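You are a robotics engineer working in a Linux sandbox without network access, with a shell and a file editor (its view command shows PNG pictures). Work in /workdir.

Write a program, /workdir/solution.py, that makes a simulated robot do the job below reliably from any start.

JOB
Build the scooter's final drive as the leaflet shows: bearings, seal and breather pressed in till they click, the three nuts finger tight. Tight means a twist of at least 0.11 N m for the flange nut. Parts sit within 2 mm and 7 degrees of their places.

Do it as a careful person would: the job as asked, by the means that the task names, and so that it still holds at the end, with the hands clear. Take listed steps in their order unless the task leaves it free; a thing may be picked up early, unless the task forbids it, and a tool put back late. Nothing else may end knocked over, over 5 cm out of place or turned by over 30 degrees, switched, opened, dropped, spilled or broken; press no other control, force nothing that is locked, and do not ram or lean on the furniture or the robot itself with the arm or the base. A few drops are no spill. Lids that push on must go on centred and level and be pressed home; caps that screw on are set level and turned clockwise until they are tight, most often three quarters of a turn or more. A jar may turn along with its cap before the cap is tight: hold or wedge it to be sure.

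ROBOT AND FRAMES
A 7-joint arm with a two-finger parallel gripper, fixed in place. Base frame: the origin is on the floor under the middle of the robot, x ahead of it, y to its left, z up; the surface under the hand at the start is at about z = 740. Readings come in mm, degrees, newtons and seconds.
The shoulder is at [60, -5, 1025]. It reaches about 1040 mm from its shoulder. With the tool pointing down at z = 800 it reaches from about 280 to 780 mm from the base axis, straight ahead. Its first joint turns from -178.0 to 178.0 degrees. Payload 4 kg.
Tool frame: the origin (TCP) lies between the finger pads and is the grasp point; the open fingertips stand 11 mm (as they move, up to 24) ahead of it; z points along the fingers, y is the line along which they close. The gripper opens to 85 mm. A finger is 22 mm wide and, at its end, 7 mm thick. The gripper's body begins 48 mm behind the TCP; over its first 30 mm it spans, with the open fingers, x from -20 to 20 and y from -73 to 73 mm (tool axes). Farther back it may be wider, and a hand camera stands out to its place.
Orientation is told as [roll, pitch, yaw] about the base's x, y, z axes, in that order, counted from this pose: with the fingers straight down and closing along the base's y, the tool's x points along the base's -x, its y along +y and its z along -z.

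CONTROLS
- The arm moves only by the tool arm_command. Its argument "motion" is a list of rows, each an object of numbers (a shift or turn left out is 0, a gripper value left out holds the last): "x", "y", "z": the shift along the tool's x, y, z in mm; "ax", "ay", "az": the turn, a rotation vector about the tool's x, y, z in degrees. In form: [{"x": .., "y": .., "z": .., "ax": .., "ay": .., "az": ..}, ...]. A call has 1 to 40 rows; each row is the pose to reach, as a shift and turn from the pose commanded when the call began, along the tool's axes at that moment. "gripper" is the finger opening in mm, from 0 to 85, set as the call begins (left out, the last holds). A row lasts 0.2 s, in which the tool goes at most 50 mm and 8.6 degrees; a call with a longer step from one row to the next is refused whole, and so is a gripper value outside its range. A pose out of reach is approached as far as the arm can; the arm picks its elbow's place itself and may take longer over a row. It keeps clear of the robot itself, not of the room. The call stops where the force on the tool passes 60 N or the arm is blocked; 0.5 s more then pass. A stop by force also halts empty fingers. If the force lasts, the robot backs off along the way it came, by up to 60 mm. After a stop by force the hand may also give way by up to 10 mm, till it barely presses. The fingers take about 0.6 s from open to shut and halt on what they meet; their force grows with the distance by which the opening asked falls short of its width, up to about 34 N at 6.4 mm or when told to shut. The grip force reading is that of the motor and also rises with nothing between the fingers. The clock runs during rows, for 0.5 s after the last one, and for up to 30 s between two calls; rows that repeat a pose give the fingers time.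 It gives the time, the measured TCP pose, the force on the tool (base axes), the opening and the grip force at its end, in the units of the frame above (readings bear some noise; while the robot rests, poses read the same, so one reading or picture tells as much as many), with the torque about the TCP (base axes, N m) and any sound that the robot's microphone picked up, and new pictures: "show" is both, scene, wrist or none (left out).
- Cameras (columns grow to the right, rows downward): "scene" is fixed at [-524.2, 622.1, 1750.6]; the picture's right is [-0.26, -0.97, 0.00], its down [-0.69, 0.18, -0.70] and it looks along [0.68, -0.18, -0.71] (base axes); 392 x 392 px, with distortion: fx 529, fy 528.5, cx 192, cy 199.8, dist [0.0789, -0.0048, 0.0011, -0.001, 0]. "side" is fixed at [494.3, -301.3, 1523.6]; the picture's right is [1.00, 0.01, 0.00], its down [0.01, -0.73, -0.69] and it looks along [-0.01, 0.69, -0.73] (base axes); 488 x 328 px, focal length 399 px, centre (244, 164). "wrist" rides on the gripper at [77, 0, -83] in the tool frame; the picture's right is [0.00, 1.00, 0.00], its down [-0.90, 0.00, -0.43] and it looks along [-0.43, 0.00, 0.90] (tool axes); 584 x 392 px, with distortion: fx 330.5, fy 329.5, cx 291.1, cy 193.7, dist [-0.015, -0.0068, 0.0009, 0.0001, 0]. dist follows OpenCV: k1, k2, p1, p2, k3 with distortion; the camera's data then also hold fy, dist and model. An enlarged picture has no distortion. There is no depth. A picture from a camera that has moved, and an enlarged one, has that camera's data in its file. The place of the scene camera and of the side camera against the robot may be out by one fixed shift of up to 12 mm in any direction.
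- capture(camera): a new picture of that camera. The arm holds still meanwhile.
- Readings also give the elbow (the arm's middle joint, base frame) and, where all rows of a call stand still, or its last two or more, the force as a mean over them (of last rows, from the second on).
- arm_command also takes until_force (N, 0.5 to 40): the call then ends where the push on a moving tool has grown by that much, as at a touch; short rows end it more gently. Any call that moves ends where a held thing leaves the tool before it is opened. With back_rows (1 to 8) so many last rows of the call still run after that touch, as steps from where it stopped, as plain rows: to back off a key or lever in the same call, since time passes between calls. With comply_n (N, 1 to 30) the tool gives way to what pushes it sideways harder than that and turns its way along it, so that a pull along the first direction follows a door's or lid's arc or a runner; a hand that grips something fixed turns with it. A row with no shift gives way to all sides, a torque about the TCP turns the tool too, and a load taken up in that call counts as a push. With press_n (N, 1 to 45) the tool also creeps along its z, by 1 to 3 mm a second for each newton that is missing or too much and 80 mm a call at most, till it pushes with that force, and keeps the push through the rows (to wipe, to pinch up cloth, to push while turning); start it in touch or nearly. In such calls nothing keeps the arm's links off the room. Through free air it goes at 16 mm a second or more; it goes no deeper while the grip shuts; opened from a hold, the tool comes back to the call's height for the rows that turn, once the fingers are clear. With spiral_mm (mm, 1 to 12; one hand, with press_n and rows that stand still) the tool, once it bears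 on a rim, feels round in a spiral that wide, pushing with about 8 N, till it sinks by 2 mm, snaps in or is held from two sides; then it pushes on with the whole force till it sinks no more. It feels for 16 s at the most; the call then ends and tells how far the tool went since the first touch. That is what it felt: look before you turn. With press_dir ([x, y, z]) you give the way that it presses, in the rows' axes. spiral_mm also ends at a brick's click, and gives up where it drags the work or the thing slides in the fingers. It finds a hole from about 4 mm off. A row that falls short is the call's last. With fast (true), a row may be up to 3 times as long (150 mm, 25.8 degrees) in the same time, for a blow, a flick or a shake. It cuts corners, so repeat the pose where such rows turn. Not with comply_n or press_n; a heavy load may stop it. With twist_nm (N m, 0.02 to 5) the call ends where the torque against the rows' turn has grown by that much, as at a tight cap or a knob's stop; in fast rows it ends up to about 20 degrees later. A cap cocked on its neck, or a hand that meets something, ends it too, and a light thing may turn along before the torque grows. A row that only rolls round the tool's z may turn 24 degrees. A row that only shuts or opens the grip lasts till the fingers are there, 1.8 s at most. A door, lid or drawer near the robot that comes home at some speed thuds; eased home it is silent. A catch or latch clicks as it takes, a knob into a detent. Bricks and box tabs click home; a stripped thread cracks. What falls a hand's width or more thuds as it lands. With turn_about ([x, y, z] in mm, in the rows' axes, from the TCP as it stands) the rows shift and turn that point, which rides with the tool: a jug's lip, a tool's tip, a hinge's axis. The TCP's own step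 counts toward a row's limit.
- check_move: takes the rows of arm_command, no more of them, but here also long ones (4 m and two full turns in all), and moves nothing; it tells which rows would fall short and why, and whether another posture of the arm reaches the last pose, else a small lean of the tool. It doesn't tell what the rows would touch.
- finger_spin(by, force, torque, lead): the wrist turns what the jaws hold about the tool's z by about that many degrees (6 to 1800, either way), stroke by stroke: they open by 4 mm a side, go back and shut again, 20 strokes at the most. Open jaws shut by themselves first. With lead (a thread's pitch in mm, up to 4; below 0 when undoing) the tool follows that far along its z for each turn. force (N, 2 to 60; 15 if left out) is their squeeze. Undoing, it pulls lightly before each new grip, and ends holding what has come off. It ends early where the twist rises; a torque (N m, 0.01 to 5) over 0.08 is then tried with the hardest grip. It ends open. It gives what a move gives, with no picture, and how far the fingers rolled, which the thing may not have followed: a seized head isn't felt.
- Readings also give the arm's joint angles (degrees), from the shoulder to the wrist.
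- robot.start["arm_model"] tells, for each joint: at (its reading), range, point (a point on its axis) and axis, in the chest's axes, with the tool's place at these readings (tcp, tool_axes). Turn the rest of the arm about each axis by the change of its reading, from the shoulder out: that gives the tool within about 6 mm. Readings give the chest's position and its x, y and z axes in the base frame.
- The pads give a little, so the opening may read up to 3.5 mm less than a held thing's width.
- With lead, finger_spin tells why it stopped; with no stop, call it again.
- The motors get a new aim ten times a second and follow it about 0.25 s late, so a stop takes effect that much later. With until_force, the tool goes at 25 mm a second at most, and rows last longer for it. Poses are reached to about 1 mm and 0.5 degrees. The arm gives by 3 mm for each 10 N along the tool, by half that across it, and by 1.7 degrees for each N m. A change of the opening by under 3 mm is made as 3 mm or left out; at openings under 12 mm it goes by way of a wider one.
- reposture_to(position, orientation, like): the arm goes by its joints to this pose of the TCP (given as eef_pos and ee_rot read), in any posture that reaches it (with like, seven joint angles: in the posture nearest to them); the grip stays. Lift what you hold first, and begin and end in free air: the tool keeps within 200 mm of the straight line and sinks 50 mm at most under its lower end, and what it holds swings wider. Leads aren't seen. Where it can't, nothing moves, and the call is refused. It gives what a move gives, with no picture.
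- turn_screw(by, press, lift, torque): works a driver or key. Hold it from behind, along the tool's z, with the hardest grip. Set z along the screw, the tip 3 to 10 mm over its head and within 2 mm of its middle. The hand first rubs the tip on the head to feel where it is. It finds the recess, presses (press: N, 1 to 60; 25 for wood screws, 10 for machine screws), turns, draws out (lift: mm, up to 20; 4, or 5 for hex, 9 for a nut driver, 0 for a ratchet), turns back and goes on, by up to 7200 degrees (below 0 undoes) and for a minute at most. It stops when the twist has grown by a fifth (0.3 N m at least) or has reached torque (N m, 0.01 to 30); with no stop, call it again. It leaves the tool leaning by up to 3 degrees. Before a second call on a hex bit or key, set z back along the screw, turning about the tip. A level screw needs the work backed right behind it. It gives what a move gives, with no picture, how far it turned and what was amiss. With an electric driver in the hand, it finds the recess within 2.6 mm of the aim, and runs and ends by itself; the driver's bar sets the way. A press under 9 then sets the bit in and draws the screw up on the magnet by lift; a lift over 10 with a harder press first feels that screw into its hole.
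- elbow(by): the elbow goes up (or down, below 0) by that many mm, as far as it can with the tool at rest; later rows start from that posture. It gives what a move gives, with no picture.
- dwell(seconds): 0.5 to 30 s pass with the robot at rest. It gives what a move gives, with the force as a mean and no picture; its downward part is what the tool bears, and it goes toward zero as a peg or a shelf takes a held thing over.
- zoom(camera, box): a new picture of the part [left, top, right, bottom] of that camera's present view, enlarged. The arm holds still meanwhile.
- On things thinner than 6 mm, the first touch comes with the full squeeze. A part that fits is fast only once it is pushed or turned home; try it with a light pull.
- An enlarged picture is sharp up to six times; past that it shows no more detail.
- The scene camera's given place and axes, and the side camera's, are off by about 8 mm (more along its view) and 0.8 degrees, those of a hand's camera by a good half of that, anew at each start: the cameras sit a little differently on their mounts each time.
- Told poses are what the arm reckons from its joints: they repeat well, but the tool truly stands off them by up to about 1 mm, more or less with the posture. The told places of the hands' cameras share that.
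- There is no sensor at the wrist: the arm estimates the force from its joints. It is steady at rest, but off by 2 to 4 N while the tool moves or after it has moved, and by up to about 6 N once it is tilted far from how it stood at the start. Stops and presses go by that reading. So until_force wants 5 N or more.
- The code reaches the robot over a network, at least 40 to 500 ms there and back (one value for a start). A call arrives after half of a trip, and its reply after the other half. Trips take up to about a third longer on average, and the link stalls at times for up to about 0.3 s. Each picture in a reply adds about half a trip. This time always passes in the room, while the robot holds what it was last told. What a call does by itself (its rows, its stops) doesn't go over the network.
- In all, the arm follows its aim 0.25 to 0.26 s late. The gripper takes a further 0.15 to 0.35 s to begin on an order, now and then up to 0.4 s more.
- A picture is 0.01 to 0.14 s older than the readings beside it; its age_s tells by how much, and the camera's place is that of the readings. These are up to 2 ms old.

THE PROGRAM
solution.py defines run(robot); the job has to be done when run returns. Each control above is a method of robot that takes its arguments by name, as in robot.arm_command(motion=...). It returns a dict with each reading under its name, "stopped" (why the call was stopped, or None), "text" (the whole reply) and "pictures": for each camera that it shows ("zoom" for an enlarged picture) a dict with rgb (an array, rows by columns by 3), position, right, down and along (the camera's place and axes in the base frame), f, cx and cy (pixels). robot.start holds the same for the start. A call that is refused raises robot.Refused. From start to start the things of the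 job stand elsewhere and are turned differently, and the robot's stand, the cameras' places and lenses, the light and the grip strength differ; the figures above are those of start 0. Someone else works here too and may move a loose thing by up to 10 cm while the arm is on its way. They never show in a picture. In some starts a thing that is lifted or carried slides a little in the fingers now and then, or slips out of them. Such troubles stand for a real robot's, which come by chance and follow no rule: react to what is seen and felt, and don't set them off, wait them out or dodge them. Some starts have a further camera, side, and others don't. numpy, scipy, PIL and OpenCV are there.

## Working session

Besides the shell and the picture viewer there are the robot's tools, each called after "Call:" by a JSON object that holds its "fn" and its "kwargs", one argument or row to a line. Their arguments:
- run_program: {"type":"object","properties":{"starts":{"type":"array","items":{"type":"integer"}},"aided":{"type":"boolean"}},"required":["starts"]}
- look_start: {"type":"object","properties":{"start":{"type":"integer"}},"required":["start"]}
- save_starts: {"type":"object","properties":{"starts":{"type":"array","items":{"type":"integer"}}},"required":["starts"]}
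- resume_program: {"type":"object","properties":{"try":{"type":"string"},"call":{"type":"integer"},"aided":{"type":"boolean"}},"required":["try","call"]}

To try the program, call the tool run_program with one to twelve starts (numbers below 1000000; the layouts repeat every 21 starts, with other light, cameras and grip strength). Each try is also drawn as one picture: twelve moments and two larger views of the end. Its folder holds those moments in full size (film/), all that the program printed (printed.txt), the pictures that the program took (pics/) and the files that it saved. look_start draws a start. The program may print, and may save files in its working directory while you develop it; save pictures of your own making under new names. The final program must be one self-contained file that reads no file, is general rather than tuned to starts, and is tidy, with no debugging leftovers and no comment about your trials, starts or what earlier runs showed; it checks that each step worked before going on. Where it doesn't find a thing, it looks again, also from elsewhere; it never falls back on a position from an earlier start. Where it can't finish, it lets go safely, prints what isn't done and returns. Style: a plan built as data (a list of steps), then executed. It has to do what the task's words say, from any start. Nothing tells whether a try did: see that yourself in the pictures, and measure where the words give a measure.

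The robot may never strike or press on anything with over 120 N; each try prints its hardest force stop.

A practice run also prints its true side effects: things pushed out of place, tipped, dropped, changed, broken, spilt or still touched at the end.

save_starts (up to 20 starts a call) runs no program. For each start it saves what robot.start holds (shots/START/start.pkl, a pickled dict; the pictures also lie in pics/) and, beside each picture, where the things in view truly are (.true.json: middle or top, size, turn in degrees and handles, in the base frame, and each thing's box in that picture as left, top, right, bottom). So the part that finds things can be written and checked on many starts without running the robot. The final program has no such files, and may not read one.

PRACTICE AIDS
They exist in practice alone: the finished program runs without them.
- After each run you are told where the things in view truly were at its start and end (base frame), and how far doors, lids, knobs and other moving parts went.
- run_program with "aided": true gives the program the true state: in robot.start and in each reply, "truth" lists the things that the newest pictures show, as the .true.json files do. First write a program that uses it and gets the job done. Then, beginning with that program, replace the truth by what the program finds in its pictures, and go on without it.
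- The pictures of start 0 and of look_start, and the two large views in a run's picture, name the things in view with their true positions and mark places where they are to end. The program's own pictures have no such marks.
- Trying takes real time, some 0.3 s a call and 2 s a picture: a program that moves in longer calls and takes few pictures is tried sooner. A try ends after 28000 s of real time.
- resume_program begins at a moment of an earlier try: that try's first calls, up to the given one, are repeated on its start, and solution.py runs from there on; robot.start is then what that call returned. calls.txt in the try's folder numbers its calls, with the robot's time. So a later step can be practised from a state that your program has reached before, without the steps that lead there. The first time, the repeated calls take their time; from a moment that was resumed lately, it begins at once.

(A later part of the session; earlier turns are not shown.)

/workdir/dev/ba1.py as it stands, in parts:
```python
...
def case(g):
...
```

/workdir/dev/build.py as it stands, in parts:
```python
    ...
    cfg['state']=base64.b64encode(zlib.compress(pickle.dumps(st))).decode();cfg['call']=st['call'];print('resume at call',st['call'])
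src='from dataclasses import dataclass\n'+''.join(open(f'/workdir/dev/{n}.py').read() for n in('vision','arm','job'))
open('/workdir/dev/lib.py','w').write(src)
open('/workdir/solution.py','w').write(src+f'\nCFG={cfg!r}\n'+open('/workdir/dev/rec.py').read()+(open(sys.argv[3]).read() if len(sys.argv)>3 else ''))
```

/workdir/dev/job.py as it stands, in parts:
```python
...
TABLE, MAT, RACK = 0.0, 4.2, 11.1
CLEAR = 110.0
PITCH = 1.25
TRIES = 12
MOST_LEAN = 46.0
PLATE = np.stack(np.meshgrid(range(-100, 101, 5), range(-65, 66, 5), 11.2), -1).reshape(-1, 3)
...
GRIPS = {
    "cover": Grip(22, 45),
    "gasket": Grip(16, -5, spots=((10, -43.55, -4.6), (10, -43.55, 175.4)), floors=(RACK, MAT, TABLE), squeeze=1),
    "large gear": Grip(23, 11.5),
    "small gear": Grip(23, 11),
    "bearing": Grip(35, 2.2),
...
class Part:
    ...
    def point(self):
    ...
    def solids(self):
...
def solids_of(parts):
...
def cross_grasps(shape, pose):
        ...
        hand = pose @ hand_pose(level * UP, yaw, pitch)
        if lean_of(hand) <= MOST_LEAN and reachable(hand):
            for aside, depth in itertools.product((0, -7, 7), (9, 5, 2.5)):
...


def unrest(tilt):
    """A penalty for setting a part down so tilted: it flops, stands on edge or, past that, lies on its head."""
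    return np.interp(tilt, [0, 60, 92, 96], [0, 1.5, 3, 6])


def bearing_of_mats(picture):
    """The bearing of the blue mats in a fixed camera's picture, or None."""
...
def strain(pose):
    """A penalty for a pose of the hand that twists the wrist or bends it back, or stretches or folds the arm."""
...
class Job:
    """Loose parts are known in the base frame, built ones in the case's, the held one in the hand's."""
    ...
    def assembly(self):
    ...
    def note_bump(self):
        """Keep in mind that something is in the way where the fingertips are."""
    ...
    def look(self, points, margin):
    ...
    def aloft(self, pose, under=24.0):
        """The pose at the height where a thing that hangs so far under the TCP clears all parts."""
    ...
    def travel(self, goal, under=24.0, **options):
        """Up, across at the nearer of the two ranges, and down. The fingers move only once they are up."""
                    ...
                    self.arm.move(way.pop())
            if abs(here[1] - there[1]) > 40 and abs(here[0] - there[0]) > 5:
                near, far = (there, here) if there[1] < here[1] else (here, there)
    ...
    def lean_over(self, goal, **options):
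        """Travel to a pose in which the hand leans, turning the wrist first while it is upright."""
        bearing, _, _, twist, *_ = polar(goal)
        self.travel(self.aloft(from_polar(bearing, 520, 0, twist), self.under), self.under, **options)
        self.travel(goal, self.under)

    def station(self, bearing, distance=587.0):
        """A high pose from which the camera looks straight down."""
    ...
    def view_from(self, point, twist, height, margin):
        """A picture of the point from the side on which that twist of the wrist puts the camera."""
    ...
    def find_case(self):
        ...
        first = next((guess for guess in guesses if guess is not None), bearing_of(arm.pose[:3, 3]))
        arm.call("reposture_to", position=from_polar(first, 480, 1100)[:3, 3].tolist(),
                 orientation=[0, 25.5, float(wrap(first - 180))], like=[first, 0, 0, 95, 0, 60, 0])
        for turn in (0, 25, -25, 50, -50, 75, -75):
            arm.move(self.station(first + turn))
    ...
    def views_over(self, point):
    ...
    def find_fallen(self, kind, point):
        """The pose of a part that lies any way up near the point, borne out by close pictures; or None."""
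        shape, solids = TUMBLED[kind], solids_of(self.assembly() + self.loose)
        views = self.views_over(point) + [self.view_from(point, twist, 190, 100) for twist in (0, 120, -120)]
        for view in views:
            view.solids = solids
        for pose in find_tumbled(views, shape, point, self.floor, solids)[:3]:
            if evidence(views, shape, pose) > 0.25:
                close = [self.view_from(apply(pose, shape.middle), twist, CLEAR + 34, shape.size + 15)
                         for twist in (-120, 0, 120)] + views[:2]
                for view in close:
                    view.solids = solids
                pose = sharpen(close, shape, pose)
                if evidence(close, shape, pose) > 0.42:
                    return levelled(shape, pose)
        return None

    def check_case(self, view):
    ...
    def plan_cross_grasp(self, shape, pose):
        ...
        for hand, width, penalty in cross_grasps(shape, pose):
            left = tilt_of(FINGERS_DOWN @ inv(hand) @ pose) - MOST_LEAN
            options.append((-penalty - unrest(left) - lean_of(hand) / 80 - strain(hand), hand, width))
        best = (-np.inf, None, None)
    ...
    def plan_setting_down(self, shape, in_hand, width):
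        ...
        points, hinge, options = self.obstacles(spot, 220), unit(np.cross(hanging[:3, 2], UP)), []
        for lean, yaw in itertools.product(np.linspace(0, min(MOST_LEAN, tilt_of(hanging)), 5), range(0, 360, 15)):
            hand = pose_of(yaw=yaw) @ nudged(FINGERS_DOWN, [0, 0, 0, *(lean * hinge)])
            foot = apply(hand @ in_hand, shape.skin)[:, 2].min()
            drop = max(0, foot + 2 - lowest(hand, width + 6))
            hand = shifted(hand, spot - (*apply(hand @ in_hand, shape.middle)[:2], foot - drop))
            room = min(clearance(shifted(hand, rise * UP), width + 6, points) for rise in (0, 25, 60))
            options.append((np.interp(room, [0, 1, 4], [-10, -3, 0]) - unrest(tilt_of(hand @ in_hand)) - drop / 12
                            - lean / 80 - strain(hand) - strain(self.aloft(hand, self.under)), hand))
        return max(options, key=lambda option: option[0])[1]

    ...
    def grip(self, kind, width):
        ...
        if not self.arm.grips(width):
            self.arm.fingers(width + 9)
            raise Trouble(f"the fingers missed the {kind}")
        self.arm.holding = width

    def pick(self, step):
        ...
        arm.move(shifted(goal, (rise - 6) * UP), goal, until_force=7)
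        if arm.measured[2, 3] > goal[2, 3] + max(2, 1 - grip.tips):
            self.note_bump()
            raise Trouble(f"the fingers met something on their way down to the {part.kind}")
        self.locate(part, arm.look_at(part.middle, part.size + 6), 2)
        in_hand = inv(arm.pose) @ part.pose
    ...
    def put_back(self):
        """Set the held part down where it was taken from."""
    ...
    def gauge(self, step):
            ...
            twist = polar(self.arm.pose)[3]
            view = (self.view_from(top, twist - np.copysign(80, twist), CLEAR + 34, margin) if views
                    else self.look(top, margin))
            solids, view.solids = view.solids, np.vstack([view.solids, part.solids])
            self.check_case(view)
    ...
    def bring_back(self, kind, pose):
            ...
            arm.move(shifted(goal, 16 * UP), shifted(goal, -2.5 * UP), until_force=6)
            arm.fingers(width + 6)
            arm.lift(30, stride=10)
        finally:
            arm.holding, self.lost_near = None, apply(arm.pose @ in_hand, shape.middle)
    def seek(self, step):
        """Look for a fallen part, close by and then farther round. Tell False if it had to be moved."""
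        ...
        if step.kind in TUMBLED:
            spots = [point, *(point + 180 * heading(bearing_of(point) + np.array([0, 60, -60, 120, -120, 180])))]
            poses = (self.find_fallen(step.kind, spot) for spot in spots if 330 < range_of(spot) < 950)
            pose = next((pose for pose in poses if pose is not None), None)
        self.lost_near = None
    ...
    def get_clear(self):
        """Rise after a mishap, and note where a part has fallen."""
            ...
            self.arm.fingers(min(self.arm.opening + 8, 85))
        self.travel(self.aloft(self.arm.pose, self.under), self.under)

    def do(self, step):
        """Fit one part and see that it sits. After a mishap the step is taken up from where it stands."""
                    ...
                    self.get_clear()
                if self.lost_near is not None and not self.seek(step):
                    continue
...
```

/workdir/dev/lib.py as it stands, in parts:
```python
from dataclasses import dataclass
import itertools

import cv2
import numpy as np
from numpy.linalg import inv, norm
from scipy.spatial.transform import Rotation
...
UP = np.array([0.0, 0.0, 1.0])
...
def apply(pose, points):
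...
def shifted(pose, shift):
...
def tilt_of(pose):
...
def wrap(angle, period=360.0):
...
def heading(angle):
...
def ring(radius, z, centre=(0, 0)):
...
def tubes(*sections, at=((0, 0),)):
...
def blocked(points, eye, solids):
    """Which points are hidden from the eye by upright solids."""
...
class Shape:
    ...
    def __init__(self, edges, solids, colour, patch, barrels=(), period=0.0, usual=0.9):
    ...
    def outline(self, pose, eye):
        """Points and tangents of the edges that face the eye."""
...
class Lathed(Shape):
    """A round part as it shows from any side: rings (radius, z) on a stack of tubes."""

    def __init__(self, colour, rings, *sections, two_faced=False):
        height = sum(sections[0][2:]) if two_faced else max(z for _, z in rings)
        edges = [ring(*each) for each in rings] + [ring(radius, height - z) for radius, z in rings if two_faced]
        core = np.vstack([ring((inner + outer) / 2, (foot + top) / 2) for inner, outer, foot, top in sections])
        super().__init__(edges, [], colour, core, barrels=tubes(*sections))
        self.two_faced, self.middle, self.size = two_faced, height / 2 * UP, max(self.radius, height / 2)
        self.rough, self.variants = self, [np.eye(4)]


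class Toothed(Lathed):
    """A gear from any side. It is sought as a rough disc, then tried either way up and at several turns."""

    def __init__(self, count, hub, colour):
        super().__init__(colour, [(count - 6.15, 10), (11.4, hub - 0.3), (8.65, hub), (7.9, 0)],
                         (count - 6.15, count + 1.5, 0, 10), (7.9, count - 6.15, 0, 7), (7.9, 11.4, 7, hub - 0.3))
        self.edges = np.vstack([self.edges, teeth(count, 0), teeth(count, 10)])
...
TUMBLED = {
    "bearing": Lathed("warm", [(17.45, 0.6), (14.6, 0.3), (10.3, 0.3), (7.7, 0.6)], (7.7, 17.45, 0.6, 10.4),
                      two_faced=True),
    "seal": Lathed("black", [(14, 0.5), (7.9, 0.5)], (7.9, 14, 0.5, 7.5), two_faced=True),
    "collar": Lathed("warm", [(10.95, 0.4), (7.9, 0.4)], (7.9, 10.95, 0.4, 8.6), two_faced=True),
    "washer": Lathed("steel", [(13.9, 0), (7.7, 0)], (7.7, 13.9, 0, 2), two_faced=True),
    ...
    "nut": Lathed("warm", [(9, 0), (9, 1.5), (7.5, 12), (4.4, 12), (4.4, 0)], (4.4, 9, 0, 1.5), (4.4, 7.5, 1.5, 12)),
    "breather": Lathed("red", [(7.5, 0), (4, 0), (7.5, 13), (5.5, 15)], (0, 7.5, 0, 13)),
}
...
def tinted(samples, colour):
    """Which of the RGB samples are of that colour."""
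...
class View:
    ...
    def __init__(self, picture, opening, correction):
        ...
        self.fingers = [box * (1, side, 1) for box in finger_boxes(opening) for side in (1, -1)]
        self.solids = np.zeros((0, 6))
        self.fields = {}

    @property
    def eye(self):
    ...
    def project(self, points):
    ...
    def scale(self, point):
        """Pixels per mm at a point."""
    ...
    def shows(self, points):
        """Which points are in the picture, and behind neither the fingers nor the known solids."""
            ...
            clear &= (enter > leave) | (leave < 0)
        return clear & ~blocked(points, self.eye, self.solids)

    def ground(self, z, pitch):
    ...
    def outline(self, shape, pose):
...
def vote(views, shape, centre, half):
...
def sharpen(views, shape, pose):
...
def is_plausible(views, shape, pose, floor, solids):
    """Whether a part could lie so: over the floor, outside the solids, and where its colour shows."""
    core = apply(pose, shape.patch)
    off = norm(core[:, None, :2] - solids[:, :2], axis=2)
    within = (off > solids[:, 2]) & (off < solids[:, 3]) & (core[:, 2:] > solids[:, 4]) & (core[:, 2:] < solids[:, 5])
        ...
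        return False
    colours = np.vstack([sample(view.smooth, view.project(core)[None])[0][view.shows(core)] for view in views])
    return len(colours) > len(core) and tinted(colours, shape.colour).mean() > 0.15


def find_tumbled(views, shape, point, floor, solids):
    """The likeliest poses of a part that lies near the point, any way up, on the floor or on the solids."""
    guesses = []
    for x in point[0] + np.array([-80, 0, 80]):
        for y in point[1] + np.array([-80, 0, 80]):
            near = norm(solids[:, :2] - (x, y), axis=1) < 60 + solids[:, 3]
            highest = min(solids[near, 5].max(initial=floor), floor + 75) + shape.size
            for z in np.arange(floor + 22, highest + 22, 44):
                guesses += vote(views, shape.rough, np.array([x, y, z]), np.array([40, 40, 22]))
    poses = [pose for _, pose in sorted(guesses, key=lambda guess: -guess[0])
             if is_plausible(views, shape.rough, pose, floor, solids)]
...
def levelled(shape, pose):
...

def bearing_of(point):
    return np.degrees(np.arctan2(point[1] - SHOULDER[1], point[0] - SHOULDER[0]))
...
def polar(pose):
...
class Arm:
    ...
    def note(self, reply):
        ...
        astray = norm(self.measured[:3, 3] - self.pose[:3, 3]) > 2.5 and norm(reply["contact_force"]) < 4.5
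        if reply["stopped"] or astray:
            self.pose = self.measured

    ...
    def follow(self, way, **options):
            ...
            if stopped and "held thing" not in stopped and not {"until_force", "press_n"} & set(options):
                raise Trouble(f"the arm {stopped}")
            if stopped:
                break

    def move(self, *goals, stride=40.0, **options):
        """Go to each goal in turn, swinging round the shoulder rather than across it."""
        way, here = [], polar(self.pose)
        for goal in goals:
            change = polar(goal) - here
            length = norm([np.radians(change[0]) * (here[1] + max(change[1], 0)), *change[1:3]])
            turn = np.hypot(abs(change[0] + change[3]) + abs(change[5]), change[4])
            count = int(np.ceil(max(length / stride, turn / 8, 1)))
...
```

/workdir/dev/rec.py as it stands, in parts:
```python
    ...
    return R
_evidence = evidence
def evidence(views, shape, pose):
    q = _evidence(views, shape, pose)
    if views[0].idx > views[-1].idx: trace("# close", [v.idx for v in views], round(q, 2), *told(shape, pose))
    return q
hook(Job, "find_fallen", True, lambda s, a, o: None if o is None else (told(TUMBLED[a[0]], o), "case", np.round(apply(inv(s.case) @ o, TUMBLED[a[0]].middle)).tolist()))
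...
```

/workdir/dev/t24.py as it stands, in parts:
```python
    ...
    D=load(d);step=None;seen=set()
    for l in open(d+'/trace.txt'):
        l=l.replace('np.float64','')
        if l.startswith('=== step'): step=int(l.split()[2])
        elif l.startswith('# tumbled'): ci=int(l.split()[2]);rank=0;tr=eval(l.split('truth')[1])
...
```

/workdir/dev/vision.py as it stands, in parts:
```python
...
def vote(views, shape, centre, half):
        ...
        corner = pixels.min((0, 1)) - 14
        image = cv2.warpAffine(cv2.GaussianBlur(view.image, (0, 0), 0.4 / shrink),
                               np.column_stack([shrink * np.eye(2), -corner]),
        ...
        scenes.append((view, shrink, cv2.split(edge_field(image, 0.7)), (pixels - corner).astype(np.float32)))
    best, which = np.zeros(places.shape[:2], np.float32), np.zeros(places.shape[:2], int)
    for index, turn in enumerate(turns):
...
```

```bash
cd /workdir; cp -r dev dev_bak4; grep -n -A22 "^TUMBLED" dev_bak3/vision.py | head -30; python3 - <<'E'
import re
def sub(path,pairs):
    s=open(path).read()
    for a,b in pairs:
        assert s.count(a)==1,(path,s.count(a),a)
        s=s.replace(a,b)
    open(path,'w').write(s)
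sub('dev/vision.py',[
('import itertools\n\n','import itertools\nfrom contextlib import suppress\nfrom dataclasses import dataclass\n\n'),
("""        self.rough, self.variants = self, [np.eye(4)]
""","""        self.rough, self.variants = self, [np.eye(4)]
        inner, outer, foot, top = np.transpose(sections)
        balance = np.average((foot + top) / 2, weights=(outer ** 2 - inner ** 2) * (top - foot))
        self.tipping_angle = np.degrees(np.arctan2(outer[0], balance))
"""),
("""    "breather": Lathed("red",""","""    "countershaft": Lathed("dark", [(5.35, 0), (7.35, 2), (12, 12), (12, 24.5), (7.35, 48.5), (5.35, 50.5)],
                           (0, 7.35, 2, 12), (0, 13.7, 12, 24.5), (0, 7.35, 24.5, 48.5)),
    "output shaft": Lathed("steel", [(5.35, 0), (7.35, 2), (9.5, 10.5), (9.5, 13), (7.35, 78.5), (5.35, 80.5)],
                           (0, 7.35, 2, 10.5), (0, 9.5, 10.5, 13), (0, 7.35, 13, 78.5)),
    "input shaft": Lathed("warm", [(5.35, 0), (7.35, 2), (9.25, 10), (12, 22), (12, 35), (7.35, 48), (5.35, 50)],
                          (0, 7.35, 2, 10), (0, 9.25, 10, 22), (0, 13.7, 22, 35), (0, 7.35, 35, 48)),
    "dowel": Lathed("steel", [(2.8, 0), (4, 1.2)], (0, 4, 1.2, 20.8), two_faced=True),
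    "breather": Lathed("red","""),
("""        self.solids = np.zeros((0, 6))
        self.fields = {}
""","""        self.solids = np.zeros((0, 6))
        self.explained = np.zeros(self.image.shape[:2], np.uint8)
        self.fields = {}
"""),
("""        return clear & ~blocked(points, self.eye, self.solids)
""","""        clear[clear] = self.explained[tuple(np.int32(pixels[clear] + 0.5).T[::-1])] == 0
        return clear & ~blocked(points, self.eye, self.solids)

    def discount(self, parts):
        \"\"\"From now on, leave out what these parts hide and the edges that they account for.\"\"\"
        self.solids = np.vstack([part.solids for part in parts])
        for part, (points, tangents) in [(part, self.outline(part.shape, part.pose)) for part in parts]:
            strokes = np.int32(self.project(points[:, None] + tangents[:, None] * [[-1.3], [1.3]]) + 0.5)
            cv2.polylines(self.explained, list(strokes), False, 1, max(2, round(1.8 * self.scale(part.point))))
"""),
('''def find_tumbled(views, shape, point, floor, solids):
    """The likeliest poses of a part that lies near the point, any way up, on the floor or on the solids."""
    guesses = []
    for x in point[0] + np.array([-80, 0, 80]):
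        for y in point[1] + np.array([-80, 0, 80]):
            near = norm(solids[:, :2] - (x, y), axis=1) < 60 + solids[:, 3]
            highest = min(solids[near, 5].max(initial=floor), floor + 75) + shape.size
            for z in np.arange(floor + 22, highest + 22, 44):
                guesses += vote(views, shape.rough, np.array([x, y, z]), np.array([40, 40, 22]))
    poses =''','''def boxes_round(point, shape, floor, solids):
    """Centres and half sides of boxes that hold the places near the point where a part can come to rest."""
    for x, y in point[:2] + list(itertools.product((-80, 0, 80), repeat=2)):
        near = norm(solids[:, :2] - (x, y), axis=1) < 60 + solids[:, 3]
        highest = min(solids[near, 5].max(initial=floor), floor + 75) + shape.size
        for z in np.arange(floor + 22, highest + 22, 44):
            yield np.array([x, y, z]), np.array([40, 40, 22])


def find_tumbled(views, shape, boxes, floor, solids):
    """The likeliest poses of a part that lies any way up with its middle in one of the boxes."""
    guesses = [guess for box in boxes for guess in vote(views, shape.rough, *box)]
    poses ='''),
])
sub('dev/arm.py',[
('''def bearing_of(point):''','''class Shortfall(Trouble):
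    """The arm's joints didn't let it reach a pose."""


def bearing_of(point):'''),
('''        if reply["stopped"] or astray:
''','''        self.fell_short = "out of reach" in reply["text"]
        if reply["stopped"] or self.fell_short or astray:
'''),
('''                raise Trouble(f"the arm {stopped}")
            if stopped:
                break
''','''                raise Trouble(f"the arm {stopped}")
            if stopped:
                break
            if self.fell_short:
                raise Shortfall("the arm fell short of a pose")

    def go_home(self, bearing):
        """Take the usual posture, high over the bench, with the elbow up."""
        self.call("reposture_to", position=from_polar(bearing, 480, 1100)[:3, 3].tolist(),
                  orientation=[0, 25.5, float(wrap(bearing - 180))], like=[float(bearing), 0, 0, 95, 0, 60, 0])
'''),
])
sub('dev/job.py',[
('MOST_LEAN = 46.0','LEAN_TO_TAKE, LEAN_TO_SET = 46.0, 60.0'),
('lean_of(hand) <= MOST_LEAN','lean_of(hand) <= LEAN_TO_TAKE'),
('''def unrest(tilt):
    """A penalty for setting a part down so tilted: it flops, stands on edge or, past that, lies on its head."""
    return np.interp(tilt, [0, 60, 92, 96], [0, 1.5, 3, 6])
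''','''def unrest(shape, tilt):
    """A penalty for setting a part down so tilted: it flops upright, lies on its side or goes on its head."""
    return np.interp(tilt, [0, 0.9 * shape.tipping_angle, shape.tipping_angle, 90, 96], [0, 2, 4, 3.5, 6])
'''),
('''            if abs(here[1] - there[1]) > 40 and''','''            if max(stretch(from_polar(*between)) for between in np.linspace(here, there, 9)) > ARM_SPAN + 10:
                way += [from_polar(end[0], NEAR, max(end[2], height), *end[3:]) for end in (here, there)]
            elif abs(here[1] - there[1]) > 40 and'''),
('CLEAR = 110.0\n','CLEAR, NEAR = 110.0, 520.0\n'),
('from_polar(bearing, 520, 0, twist)','from_polar(bearing, NEAR, 0, twist)'),
('''    def station(self, bearing''','''    def unwind(self):
        """Draw the hand in and up as far as it goes, and bring the joints back to their usual posture."""
        bearing, _, _, *turns = polar(self.arm.pose)
        with suppress(Shortfall):
            self.travel(from_polar(bearing, NEAR, self.floor + 260, *turns), self.under)
        self.arm.go_home(bearing)

    def station(self, bearing'''),
('''        arm.call("reposture_to", position=from_polar(first, 480, 1100)[:3, 3].tolist(),
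                 orientation=[0, 25.5, float(wrap(first - 180))], like=[first, 0, 0, 95, 0, 60, 0])
''','''        arm.go_home(first)
'''),
('''        shape, solids = TUMBLED[kind], solids_of(self.assembly() + self.loose)
        views = self.views_over(point) + [self.view_from(point, twist, 190, 100) for twist in (0, 120, -120)]
        for view in views:
            view.solids = solids
        for pose in find_tumbled(views, shape, point, self.floor, solids)[:3]:
            if evidence(views, shape, pose) > 0.25:
                close = [self.view_from(apply(pose, shape.middle), twist, CLEAR + 34, shape.size + 15)
                         for twist in (-120, 0, 120)] + views[:2]
                for view in close:
                    view.solids = solids
                pose = sharpen(close, shape, pose)
                if evidence(close, shape, pose) > 0.42:
                    return levelled(shape, pose)
        return None
''','''        shape, known = TUMBLED[kind], self.assembly() + self.loose
        scene = self.floor, solids_of(known)
        views = self.views_over(point) + [self.view_from(point, twist, 190, 100) for twist in (0, 120, -120)]
        for view in views:
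            view.discount(known)
        for hint in find_tumbled(views, shape, boxes_round(point, shape, *scene), *scene)[:3]:
            if evidence(views, shape, hint) > 0.2:
                middle = apply(hint, shape.middle)
                close = [self.view_from(middle, twist, CLEAR + 34, shape.size + 15) for twist in (-120, 0, 120)]
                for view in close:
                    view.discount(known)
                close += views[:2]
                poses = find_tumbled(close, shape, [(middle, np.full(3, shape.size / 2))], *scene)
                pose = max(poses + [sharpen(close, shape, hint)], key=lambda pose: evidence(close, shape, pose))
                if evidence(close, shape, pose) > 0.33:
                    return levelled(shape, pose)
        return None
'''),
('''@ pose) - MOST_LEAN
            options.append((-penalty - unrest(left)''','''@ pose) - LEAN_TO_SET
            options.append((-penalty - unrest(shape, left)'''),
('np.linspace(0, min(MOST_LEAN, tilt_of(hanging)), 5)','np.linspace(0, min(LEAN_TO_SET, tilt_of(hanging)), 7)'),
('''            foot = apply(hand @ in_hand, shape.skin)[:, 2].min()
            drop = max(0, foot + 2 - lowest(hand, width + 6))
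            hand = shifted(hand, spot - (*apply(hand @ in_hand, shape.middle)[:2], foot - drop))
            room = min(clearance(shifted(hand, rise * UP), width + 6, points) for rise in (0, 25, 60))
            options.append((np.interp(room, [0, 1, 4], [-10, -3, 0]) - unrest(tilt_of(hand @ in_hand)) - drop / 12
                            - lean / 80 - strain(hand) - strain(self.aloft(hand, self.under)), hand))
''','''            pose = hand @ in_hand
            foot = apply(pose, shape.skin)[:, 2].min()
            drop = max(0, foot + 2 - lowest(hand, width + 9))
            hand = shifted(hand, spot - (*pose[:2, 3], foot - drop))
            room = min(clearance(shifted(hand, rise * UP), width + 9, points) for rise in (0, 25, 60))
            lengthwise = abs(pose[:3, 2] @ heading(bearing_of(spot)))
            options.append((np.interp(room, [0, 1, 4], [-10, -3, 0]) - unrest(shape, tilt_of(pose)) - drop / 12
                            - lengthwise - lean / 80 - strain(hand) - strain(self.aloft(hand, self.under)), hand))
'''),
('''        if arm.measured[2, 3] > goal[2, 3] + max(2, 1 - grip.tips):
            self.note_bump()
            raise Trouble(f"the fingers met something on their way down to the {part.kind}")
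''','''        early = arm.measured[2, 3] - goal[2, 3]
        if early > max(2, 1 - grip.tips):
            self.note_bump()
            if grip.tips + early > part.shape.height - 2.5 or early > 6:
                raise Trouble(f"the fingers met something on their way down to the {part.kind}")
            arm.lift(0.7)
'''),
('''            view = (self.view_from(top, twist - np.copysign(80, twist), CLEAR + 34, margin) if views
                    else self.look(top, margin))
''','''            if views or norm(self.arm.pose[:3, 3] - top) > 170:
                view = self.view_from(top, twist - np.copysign(80, twist), CLEAR + 34, margin)
            else:
                view = self.look(top, margin)
'''),
('''            arm.fingers(width + 6)
            arm.lift(30, stride=10)
''','''            arm.fingers(width + 9)
            arm.lift(30, stride=10)
'''),
('''            spots = [point, *(point + 180 * heading(bearing_of(point) + np.array([0, 60, -60, 120, -120, 180])))]
            poses = (self.find_fallen(step.kind, spot) for spot in spots if 330 < range_of(spot) < 950)
''','''            poses = (self.find_fallen(step.kind, spot) for spot in spots_round(point))
'''),
('''def bearing_of_mats(picture):''','''def spots_round(point):
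    """Spots on the bench to search for a part that fell at the point, the nearest first."""
    steps = list(itertools.product(range(-3, 4), repeat=2)) @ (180 * heading(bearing_of(point) + np.array([0, 60])))
    return [point + step for step in sorted(steps, key=norm) if norm(step) < 500 and 330 < range_of(point + step) < 950]


def bearing_of_mats(picture):'''),
('''        self.travel(self.aloft(self.arm.pose, self.under), self.under)

''','''        with suppress(Shortfall):
            self.travel(self.aloft(self.arm.pose, self.under), self.under)

'''),
('''                if self.lost_near is not None and not self.seek(step):''','''                if self.lost_near is not None or isinstance(mishap, Shortfall):
                    self.unwind()
                if self.lost_near is not None and not self.seek(step):'''),
])
sub('dev/build.py',[("src='from dataclasses import dataclass\\n'+","src=")])
sub('dev/rec.py',[
('''def find_tumbled(views, shape, point, floor, solids):
    t = time.process_time(); R = _find(views, shape, point, floor, solids)
    CASES.append(dict(views=[v.idx for v in views], kind=NOW[0].kind, point=point, floor=floor, solids=solids, found=R))
''','''def find_tumbled(views, shape, boxes, floor, solids):
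    boxes = list(boxes); t = time.process_time(); R = _find(views, shape, boxes, floor, solids)
    if len(boxes) == 1: return R
    CASES.append(dict(views=[v.idx for v in views], kind=NOW[0].kind, boxes=boxes, floor=floor, solids=solids, found=R))
'''),
('''_evidence = evidence
def evidence(views, shape, pose):
    q = _evidence(views, shape, pose)
    if views[0].idx > views[-1].idx: trace(''','''_evidence = evidence
import sys
def evidence(views, shape, pose):
    q = _evidence(views, shape, pose)
    if views[0].idx > views[-1].idx and sys._getframe(1).f_code.co_name == "find_fallen": trace('''),
])
E
python3 dev/build.py "range(0,19)"; python3 dev/lint.py dev/lib.py
```

```text
297:TUMBLED = {
298-    "bearing": Lathed([(17.45, 0.6), (14.6, 0.3), (10.3, 0.3), (7.7, 0.6)], (7.7, 17.45, 0.6, 10.4), two_faced=True),
299-    "seal": Lathed([(14, 0.5), (7.9, 0.5)], (7.9, 14, 0.5, 7.5), two_faced=True),
300-    "collar": Lathed([(10.95, 0.4), (7.9, 0.4)], (7.9, 10.95, 0.4, 8.6), two_faced=True),
301-    "washer": Lathed([(13.9, 0), (7.7, 0)], (7.7, 13.9, 0, 2), two_faced=True),
302-    "dowel": Lathed([(4, 0.6)], (0, 4, 0.6, 21.4), two_faced=True),
303-    "large gear": blank(32, 20),
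304-    "small gear": blank(28, 16),
305-    "nut": Lathed([(9, 0), (9, 1.5), (7.5, 12), (4.4, 12), (4.4, 0)], (4.4, 9, 0, 1.5), (4.4, 7.5, 1.5, 12)),
306-    "breather": Lathed([(7.5, 0), (4, 0), (7.5, 13), (5.5, 15)], (0, 7.5, 0, 13)),
307-    "input shaft": Lathed([(7.35, 0), (9.25, 10), (12, 22), (12, 35), (7.35, 48), (5.35, 50)],
308-                          (0, 7.35, 0, 10), (0, 9.25, 10, 22), (0, 12, 22, 35), (0, 7.35, 35, 48)),
309-    "countershaft": Lathed([(7.35, 0), (12, 12), (12, 24.5), (7.35, 48.5), (5.35, 50.5)],
310-                           (0, 7.35, 0, 12), (0, 12, 12, 24.5), (0, 7.35, 24.5, 48.5)),
311-    "output shaft": Lathed([(7.35, 0), (9.5, 10.5), (9.5, 13), (7.35, 78.5), (5.35, 80.5)],
312-                           (0, 7.35, 0, 10.5), (0, 9.5, 10.5, 13), (0, 7.35, 13, 78.5)),
313-}
314-
315-# ---------------------------------------------------------------- the hand and its camera
316-
317-MOUNT = np.array([[0, -0.9026, -0.4305, 77], [1, 0, 0, 0], [0, -0.4305, 0.9026, -84], [0, 0, 0, 1]])
318-
319-
undefined set()
unused ['run']
Lathed {'radius'}
long lines [] lines 1796
```

```bash
cd /workdir; sed -i 's/@ pose) - LEAN_TO_SET$/@ pose) - LEAN_TO_TAKE/' dev/job.py; python3 dev/build.py "range(0,19)"; cat > dev/t26.py <<'E'
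"""offline: wide search with discount on saved cases. args: run:case ..."""
from z1 import *
import re,time
def info(d,ci):
    for l in open(d+'/trace.txt'):
        l=l.replace('np.float64','')
        if l.startswith('=== step'): step=int(l.split()[2])
        elif l.startswith(f'# tumbled {ci} '): return step,eval(l.split('truth')[1])
cur=None
for a in sys.argv[1:]:
    d,ci=a.split(':');d='runs/'+d.replace('_','_start');ci=int(ci)
    if d!=cur: D=load(d);cur=d
    step,tr=info(d,ci);C=D['cases'][ci];st=D['states'][step];case=st['d']['case'];sh=TUMBLED[C['kind']]
    parts=[Part(*p) for p in [('case',case)]+[(a,case@b) for a,b in st['built'].values()]+[(a,b) for a,b in st['loose'] if a!=C['kind'] or (norm(C['solids'][:,:2]-b[:2,3],axis=1)<3).any()]]
    V=[view(D,i) for i in C['views']];t=time.time()
    for v in V:v.discount(parts)
    sc=C['floor'],solids_of(parts)
    R=find_tumbled(V,sh,C.get('boxes') or boxes_round(C['point'],sh,*sc),*sc)
    print(a,C['kind'],'%.0fs'%(time.time()-t),[(round(float(evidence(V,sh,P)),2),apply(P,sh.middle).round().astype(int).tolist(),round(tilt_of(levelled(sh,P)))) for P in R[:3]],'T',tr,flush=True)
    i0=C['views'][-1]+1
    if R and C['found'] and norm(R[0][:3,3]-C['found'][0][:3,3])<15 and i0+2<len(D['pics']):
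        W=[view(D,i) for i in (i0,i0+1,i0+2)];t=time.time()
        for v in W:v.discount(parts)
        W+=V[:2];Q=find_tumbled(W,sh,[(apply(R[0],sh.middle),np.full(3,sh.size/2))],*sc)+[sharpen(W,sh,R[0])]
        print('    close %.0fs'%(time.time()-t),[(round(float(evidence(W,sh,P)),2),apply(P,sh.middle).round().astype(int).tolist(),round(tilt_of(levelled(sh,P)))) for P in Q],flush=True)
E
(python3 dev/t26.py 022_4:0 022_4:1 022_10:10 022_10:11 022_10:0 022_10:6 022_8:3 022_8:2 > /tmp/a.txt &  python3 dev/t26.py 022_6:0 022_6:2 022_6:12 022_7:3 021_0:1 021_1:1 022_9:13 022_11:22 > /tmp/b.txt; wait); cat /tmp/a.txt /tmp/b.txt
```

```text
022_4:0 bearing 21s [(0.28, [523, 308, 778], 27), (0.27, [525, 312, 781], 17)] T [([528.0, 309.0, 763.0], 0), ([467.0, 366.0, 775.0], 90), ([497.0, 340.0, 763.0], 0)]
022_4:1 bearing 20s [(0.34, [524, 306, 776], 33), (0.28, [527, 308, 772], 11), (0.25, [528, 309, 779], 8)] T [([528.0, 309.0, 763.0], 0), ([466.0, 365.0, 774.0], 90), ([497.0, 340.0, 763.0], 0)]
022_10:10 nut 27s [(0.28, [65, 692, 756], 118), (0.27, [66, 692, 760], 120)] T [([107.0, 739.0, 752.0], 100)]
022_10:11 nut 28s [(0.52, [107, 739, 752], 1), (0.51, [102, 704, 751], 8), (0.45, [107, 740, 747], 175)] T [([107.0, 739.0, 752.0], 100)]
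    close 3s [(0.65, [107, 739, 752], 100), (0.42, [106, 739, 756], 1), (0.4, [104, 740, 747], 151), (0.43, [107, 739, 753], 5)]
022_10:0 bearing 24s [(0.77, [425, 362, 771], 36), (0.5, [425, 361, 778], 36), (0.46, [425, 356, 770], 34)] T [([422.0, 382.0, 763.0], 0), ([425.0, 362.0, 771.0], 35), ([387.0, 409.0, 763.0], 0)]
    close 3s [(0.75, [424, 362, 771], 35), (0.58, [423, 362, 775], 37), (0.75, [424, 362, 771], 35)]
022_10:6 small gear 27s [(0.31, [502, 80, 772], 90), (0.16, [506, 79, 768], 90), (0.1, [500, 82, 777], 107)] T [([503.0, 79.0, 774.0], 90)]
    close 16s [(0.17, [503, 76, 768], 88), (0.15, [491, 61, 786], 91), (0.14, [499, 78, 778], 106), (0.06, [519, 68, 765], 89), (0.49, [502, 79, 774], 90)]
022_8:3 large gear 25s [(0.37, [506, 112, 777], 90), (0.13, [510, 121, 776], 90), (0.13, [596, 25, 762], 16)] T [([505.0, 112.0, 778.0], 90)]
    close 15s [(0.39, [505, 112, 777], 90), (0.11, [504, 112, 781], 108), (0.08, [499, 107, 774], 110), (0.4, [505, 112, 778], 90)]
022_8:2 large gear 31s [(0.28, [479, 76, 758], 176), (0.2, [479, 77, 749], 168), (0.09, [478, 80, 761], 146)] T [([478.0, 75.0, 754.0], 180)]
    close 13s [(0.52, [479, 75, 755], 180), (0.2, [481, 71, 749], 163), (0.11, [476, 75, 757], 146), (0.52, [479, 75, 755], 180)]
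022_6:0 bearing 22s [(0.76, [433, 368, 773], 25), (0.51, [430, 365, 770], 35), (0.41, [431, 365, 781], 27)] T [([463.0, 364.0, 763.0], 0), ([432.0, 367.0, 772.0], 25), ([431.0, 394.0, 763.0], 0)]
    close 3s [(0.73, [433, 368, 773], 25), (0.44, [430, 365, 771], 30), (0.73, [433, 368, 773], 25)]
022_6:2 large gear 31s [(0.41, [394, 209, 748], 9), (0.16, [394, 212, 766], 18), (0.14, [398, 212, 752], 36)] T [([392.0, 208.0, 750.0], 0)]
    close 15s [(0.65, [394, 208, 752], 0), (0.18, [394, 210, 761], 17), (0.06, [390, 205, 762], 36), (0.48, [393, 208, 749], 5)]
022_6:12 seal 18s [(0.59, [375, 391, 766], 48), (0.36, [372, 390, 770], 36), (0.25, [328, 414, 748], 10)] T []
    close 2s [(0.64, [375, 391, 766], 49), (0.37, [377, 390, 760], 39), (0.29, [374, 393, 761], 27), (0.64, [375, 391, 766], 49)]
022_7:3 collar 21s [(0.8, [658, -80, 773], 1), (0.65, [658, -80, 780], 6), (0.4, [658, -80, 787], 7)] T [([658.0, -80.0, 772.0], 1)]
    close 2s [(0.83, [658, -80, 774], 1), (0.6, [658, -80, 781], 2), (0.56, [658, -79, 767], 21), (0.46, [655, -80, 773], 4), (0.82, [658, -80, 774], 1)]
021_0:1 large gear 47s [(0.57, [517, 419, 777], 5), (0.17, [518, 423, 770], 34), (0.16, [520, 421, 770], 32)] T [([517.0, 420.0, 777.0], 4)]
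    close 24s [(0.61, [517, 419, 777], 4), (0.17, [518, 412, 760], 44), (0.1, [518, 419, 790], 1), (0.08, [522, 426, 764], 54), (0.61, [517, 419, 777], 4)]
021_1:1 large gear 40s [(0.58, [392, -425, 777], 4), (0.36, [391, -425, 771], 10), (0.31, [392, -425, 781], 5)] T [([391.0, -424.0, 776.0], 4)]
    close 21s [(0.59, [392, -425, 777], 5), (0.22, [393, -427, 767], 28), (0.15, [397, -421, 764], 49), (0.59, [392, -425, 777], 4)]
022_9:13 seal 24s [(0.66, [533, 400, 817], 6), (0.36, [526, 399, 814], 7), (0.2, [533, 394, 827], 53)] T []
    close 1s [(0.67, [533, 400, 817], 8), (0.67, [533, 400, 817], 8)]
022_11:22 seal 18s [(0.22, [381, 408, 829], 18), (0.22, [407, 308, 753], 20), (0.19, [410, 309, 748], 15)] T []
```

```bash
cd /workdir; python3 - <<'E'
s=open('dev/vision.py').read()
a=s[s.index("        image = cv2.warpAffine(cv2.GaussianBlur(view.image, (0, 0), 0.4 / shrink),"):s.index("    best, which = np.zeros(places.shape[:2]")]
b='''        image, explained = (cv2.warpAffine(cv2.GaussianBlur(np.float32(layer), (0, 0), 0.4 / shrink),
                                           np.column_stack([shrink * np.eye(2), -corner]),
                                           tuple(int(side) for side in pixels.max((0, 1)) - corner + 14),
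                                           borderMode=cv2.BORDER_REPLICATE) for layer in (view.image, view.explained))
        field = edge_field(image, 0.7) * (1 - explained[..., None])
        scenes.append((view, shrink, cv2.split(field), (pixels - corner).astype(np.float32)))
'''
open('dev/vision.py','w').write(s.replace(a,b))
E
python3 dev/build.py "range(0,19)"; (python3 dev/t26.py 022_4:0 022_4:1 022_10:0 022_4:11 021_3:4 022_8:9 > /tmp/a.txt &  python3 dev/t26.py 022_6:0 022_6:12 022_7:3 021_0:1 021_1:1 022_9:13 022_10:15 > /tmp/b.txt; wait); cat /tmp/a.txt /tmp/b.txt | grep -v close; python3 - <<'E'
import sys;sys.path.insert(0,'/workdir/dev')
from z1 import *
D=load('runs/022_start4');D['log']=[]
mont([crop(D,i,(467,366,775),45,280) for i in range(34,39)],5,'pics/t.png')
E
```

```text
022_4:0 bearing 20s [(0.34, [523, 306, 774], 26), (0.24, [521, 309, 784], 49), (0.21, [529, 471, 776], 76)] T [([528.0, 309.0, 763.0], 0), ([467.0, 366.0, 775.0], 90), ([497.0, 340.0, 763.0], 0)]
022_4:1 bearing 18s [(0.29, [523, 305, 777], 57), (0.21, [546, 458, 778], 79), (0.21, [542, 460, 782], 85)] T [([528.0, 309.0, 763.0], 0), ([466.0, 365.0, 774.0], 90), ([497.0, 340.0, 763.0], 0)]
022_10:0 bearing 20s [(0.77, [425, 362, 771], 36), (0.56, [426, 362, 768], 18), (0.5, [423, 364, 783], 39)] T [([422.0, 382.0, 763.0], 0), ([425.0, 362.0, 771.0], 35), ([387.0, 409.0, 763.0], 0)]
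022_4:11 large gear 36s [(0.52, [516, 267, 777], 4), (0.27, [513, 264, 765], 28), (0.05, [475, 325, 759], 55)] T [([516.0, 266.0, 778.0], 0)]
021_3:4 large gear 37s [(0.68, [404, 444, 777], 5), (0.16, [404, 444, 791], 13), (0.1, [376, 486, 765], 26)] T [([406.0, 444.0, 776.0], 5)]
022_8:9 collar 17s [(0.71, [412, 298, 768], 41), (0.45, [415, 301, 775], 4), (0.38, [413, 298, 781], 16)] T [([410.0, 298.0, 769.0], 41)]
022_6:0 bearing 20s [(0.76, [433, 368, 773], 25), (0.49, [431, 364, 772], 36)] T [([463.0, 364.0, 763.0], 0), ([432.0, 367.0, 772.0], 25), ([431.0, 394.0, 763.0], 0)]
022_6:12 seal 15s [(0.59, [375, 391, 766], 48), (0.3, [374, 387, 763], 48), (0.25, [328, 414, 748], 10)] T []
022_7:3 collar 17s [(0.81, [658, -80, 773], 1), (0.65, [658, -80, 780], 6), (0.39, [658, -80, 787], 6)] T [([658.0, -80.0, 772.0], 1)]
021_0:1 large gear 40s [(0.57, [517, 419, 777], 5), (0.12, [521, 421, 775], 34), (0.08, [518, 418, 796], 20)] T [([517.0, 420.0, 777.0], 4)]
021_1:1 large gear 38s [(0.58, [392, -425, 777], 4), (0.2, [388, -424, 761], 30), (0.09, [384, -418, 766], 53)] T [([391.0, -424.0, 776.0], 4)]
022_9:13 seal 22s [(0.66, [533, 400, 817], 4), (0.35, [533, 399, 825], 15), (0.34, [527, 399, 815], 5)] T []
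022_10:15 seal 20s [(0.82, [411, 409, 823], 44)] T []
```

View /workdir/pics/t.png

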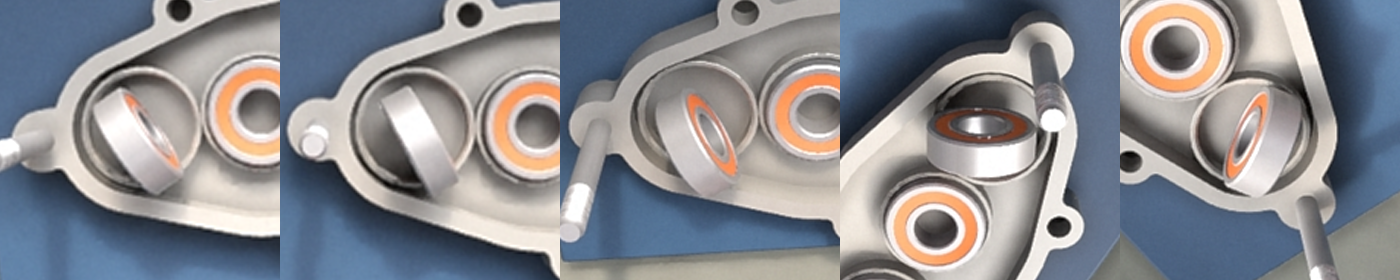

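```bash
cd /workdir; python3 - <<'E'
s=open('dev/vision.py').read()
def rep(a,b):
    global s
    assert s.count(a)==1,a
    s=s.replace(a,b)
rep('''        core = np.vstack([ring((inner + outer) / 2, (foot + top) / 2) for inner, outer, foot, top in sections])
        super().__init__(edges, [], colour, core, barrels=tubes(*sections))
''','''        faces = np.vstack([ring((inner + outer) / 2, z) for inner, outer, *ends in sections for z in ends])
        super().__init__(edges, [], colour, faces, barrels=tubes(*sections))
        self.core = np.vstack([ring((inner + outer) / 2, np.mean(ends))[:, :3] for inner, outer, *ends in sections])
''')
rep('''    core = apply(pose, shape.patch)
''','''    core, faces = apply(pose, shape.core), apply(pose, shape.patch)
''')
rep('''view.project(core)[None])[0][view.shows(core)] for view in views])
    return len(colours) > len(core) and tinted(colours, shape.colour).mean() > 0.15''','''view.project(faces)[None])[0][view.shows(faces)] for view in views])
    return len(colours) > len(faces) and tinted(colours, shape.colour).mean() > 0.12''')
open('dev/vision.py','w').write(s)
E
python3 dev/build.py "range(0,19)"; python3 dev/t26.py 022_4:0 022_4:1 022_4:11| grep -v close > /tmp/a.txt & sleep 3; cp dev/lib.py /tmp/lib_keep.py; sed -i 's/ \* (1 - explained\[..., None\])//' dev/lib.py;  python3 dev/t26.py 022_4:0 022_4:1 022_4:11| grep -v close > /tmp/b.txt; wait; cp /tmp/lib_keep.py dev/lib.py; cat /tmp/a.txt /tmp/b.txt | cut -c1-150
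```

```text
022_4:0 bearing 19s [(0.6, [467, 366, 776], 90), (0.34, [523, 306, 774], 26), (0.24, [472, 368, 785], 52)] T [([528.0, 309.0, 763.0], 0), ([467.0, 366
022_4:1 bearing 21s [(0.63, [466, 366, 776], 90), (0.29, [523, 305, 777], 57), (0.21, [542, 460, 782], 85)] T [([528.0, 309.0, 763.0], 0), ([466.0, 36
022_4:11 large gear 37s [(0.52, [516, 267, 777], 4), (0.27, [513, 264, 765], 28), (0.05, [475, 325, 759], 55)] T [([516.0, 266.0, 778.0], 0)]
022_4:0 bearing 19s [(0.6, [467, 366, 776], 90), (0.27, [525, 312, 781], 17)] T [([528.0, 309.0, 763.0], 0), ([467.0, 366.0, 775.0], 90), ([497.0, 340
022_4:1 bearing 21s [(0.62, [466, 366, 776], 90), (0.28, [527, 308, 772], 11), (0.28, [524, 306, 777], 55)] T [([528.0, 309.0, 763.0], 0), ([466.0, 36
022_4:11 large gear 38s [(0.64, [516, 267, 779], 0), (0.27, [513, 264, 764], 29), (0.04, [477, 264, 782], 72)] T [([516.0, 266.0, 778.0], 0)]
```

```bash
cd /workdir; python3 - <<'E'
s=open('dev/vision.py').read()
def rep(a,b):
    global s
    assert s.count(a)==1,a
    s=s.replace(a,b)
a=s[s.index("        image, explained = (cv2.warpAffine("):s.index("    best, which = np.zeros(places.shape[:2]")]
rep(a,'''        image = cv2.warpAffine(cv2.GaussianBlur(view.image, (0, 0), 0.4 / shrink),
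                               np.column_stack([shrink * np.eye(2), -corner]),
                               tuple(int(side) for side in pixels.max((0, 1)) - corner + 14),
                               borderMode=cv2.BORDER_REPLICATE)
        scenes.append((view, shrink, cv2.split(edge_field(image, 0.7)), (pixels - corner).astype(np.float32)))
''')
rep("*sections, two_faced=False):","*sections, two_faced=False, usual=0.9):")
rep("faces, barrels=tubes(*sections))","faces, barrels=tubes(*sections), usual=usual)")
rep("(7.9, 11.4, 7, hub - 0.3))","(7.9, 11.4, 7, hub - 0.3),\n                         usual=0.66)")
rep("(0, 7.35, 24.5, 48.5)),\n    \"output shaft\": Lathed","(0, 7.35, 24.5, 48.5), usual=0.7),\n    \"output shaft\": Lathed")
rep("(0, 7.35, 13, 78.5)),\n    \"input shaft\": Lathed","(0, 7.35, 13, 78.5), usual=0.8),\n    \"input shaft\": Lathed")
rep("(0, 13.7, 22, 35), (0, 7.35, 35, 48)),","(0, 13.7, 22, 35), (0, 7.35, 35, 48), usual=0.7),")
open('dev/vision.py','w').write(s)
s=open('dev/job.py').read()
rep("evidence(close, shape, pose) > 0.33:","evidence(close, shape, pose) > 0.5 * shape.usual:")
open('dev/job.py','w').write(s)
E
cat > dev/x4.py <<'E'

# ---- deliberate drops; a recovered part is picked once more and put back
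DROPS = {3: 1, 4: 1, 5: 1, 7: 1, 10: 1, 14: 1, 18: 1}
class Done(Exception): pass
def _drop(s, step):
    k = FULL.index(step); rng = np.random.default_rng(int(abs(s.case[0, 3]) * 1000) + 17 * k + DROPS.get(k, 0))
    if DROPS.get(k, 0) == 0:
        s.arm.lift(25); s.put_back(); raise Done
    DROPS[k] -= 1; share = rng.uniform(0.05, 0.9)
    spot = share * apply(s.case, step.place) + (1 - share) * s.taken_from[:3, 3] + rng.normal(0, 10, 3)
    lean = rng.choice([0, 15, 30]) if "shaft" in step.kind or step.kind == "dowel" else 80 if "gear" in step.kind else 60
    goal = from_polar(bearing_of(spot), min(range_of(spot), 620), s.floor + CLEAR + max(s.under, 50 * (lean > 0)), rng.choice([-90, 90]), lean)
    s.lean_over(goal); s.arm.fingers(GRIPS[step.kind].width + 25)
    trace("# DROP", step.kind, lean, np.round(apply(inv(s.case), spot)))
    raise Trouble("dropped")
Job.place = _drop
_do2 = Job.do
def _go(s, step):
    try: _do2(s, step)
    except Done: trace("# RECOVERED")
    except (Trouble, KeyError) as e:
        trace("# FAILED", step.name, e); _print("FAILED", step.name); s.held = s.placed = s.lost_near = None; s.get_clear()
Job.do = _go
TRIES = 6
_spots = spots_round
def spots_round(point): return _spots(point)[:7]
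Job.plan_placing = lambda s, step, held, under: (0, 0)
E
python3 dev/build.py "[3,4,5,7,10,14,18]" - dev/x4.py; python3 dev/lint.py dev/lib.py
```

```text
undefined set()
unused ['run']
Lathed {'radius'}
long lines [] lines 1798
```

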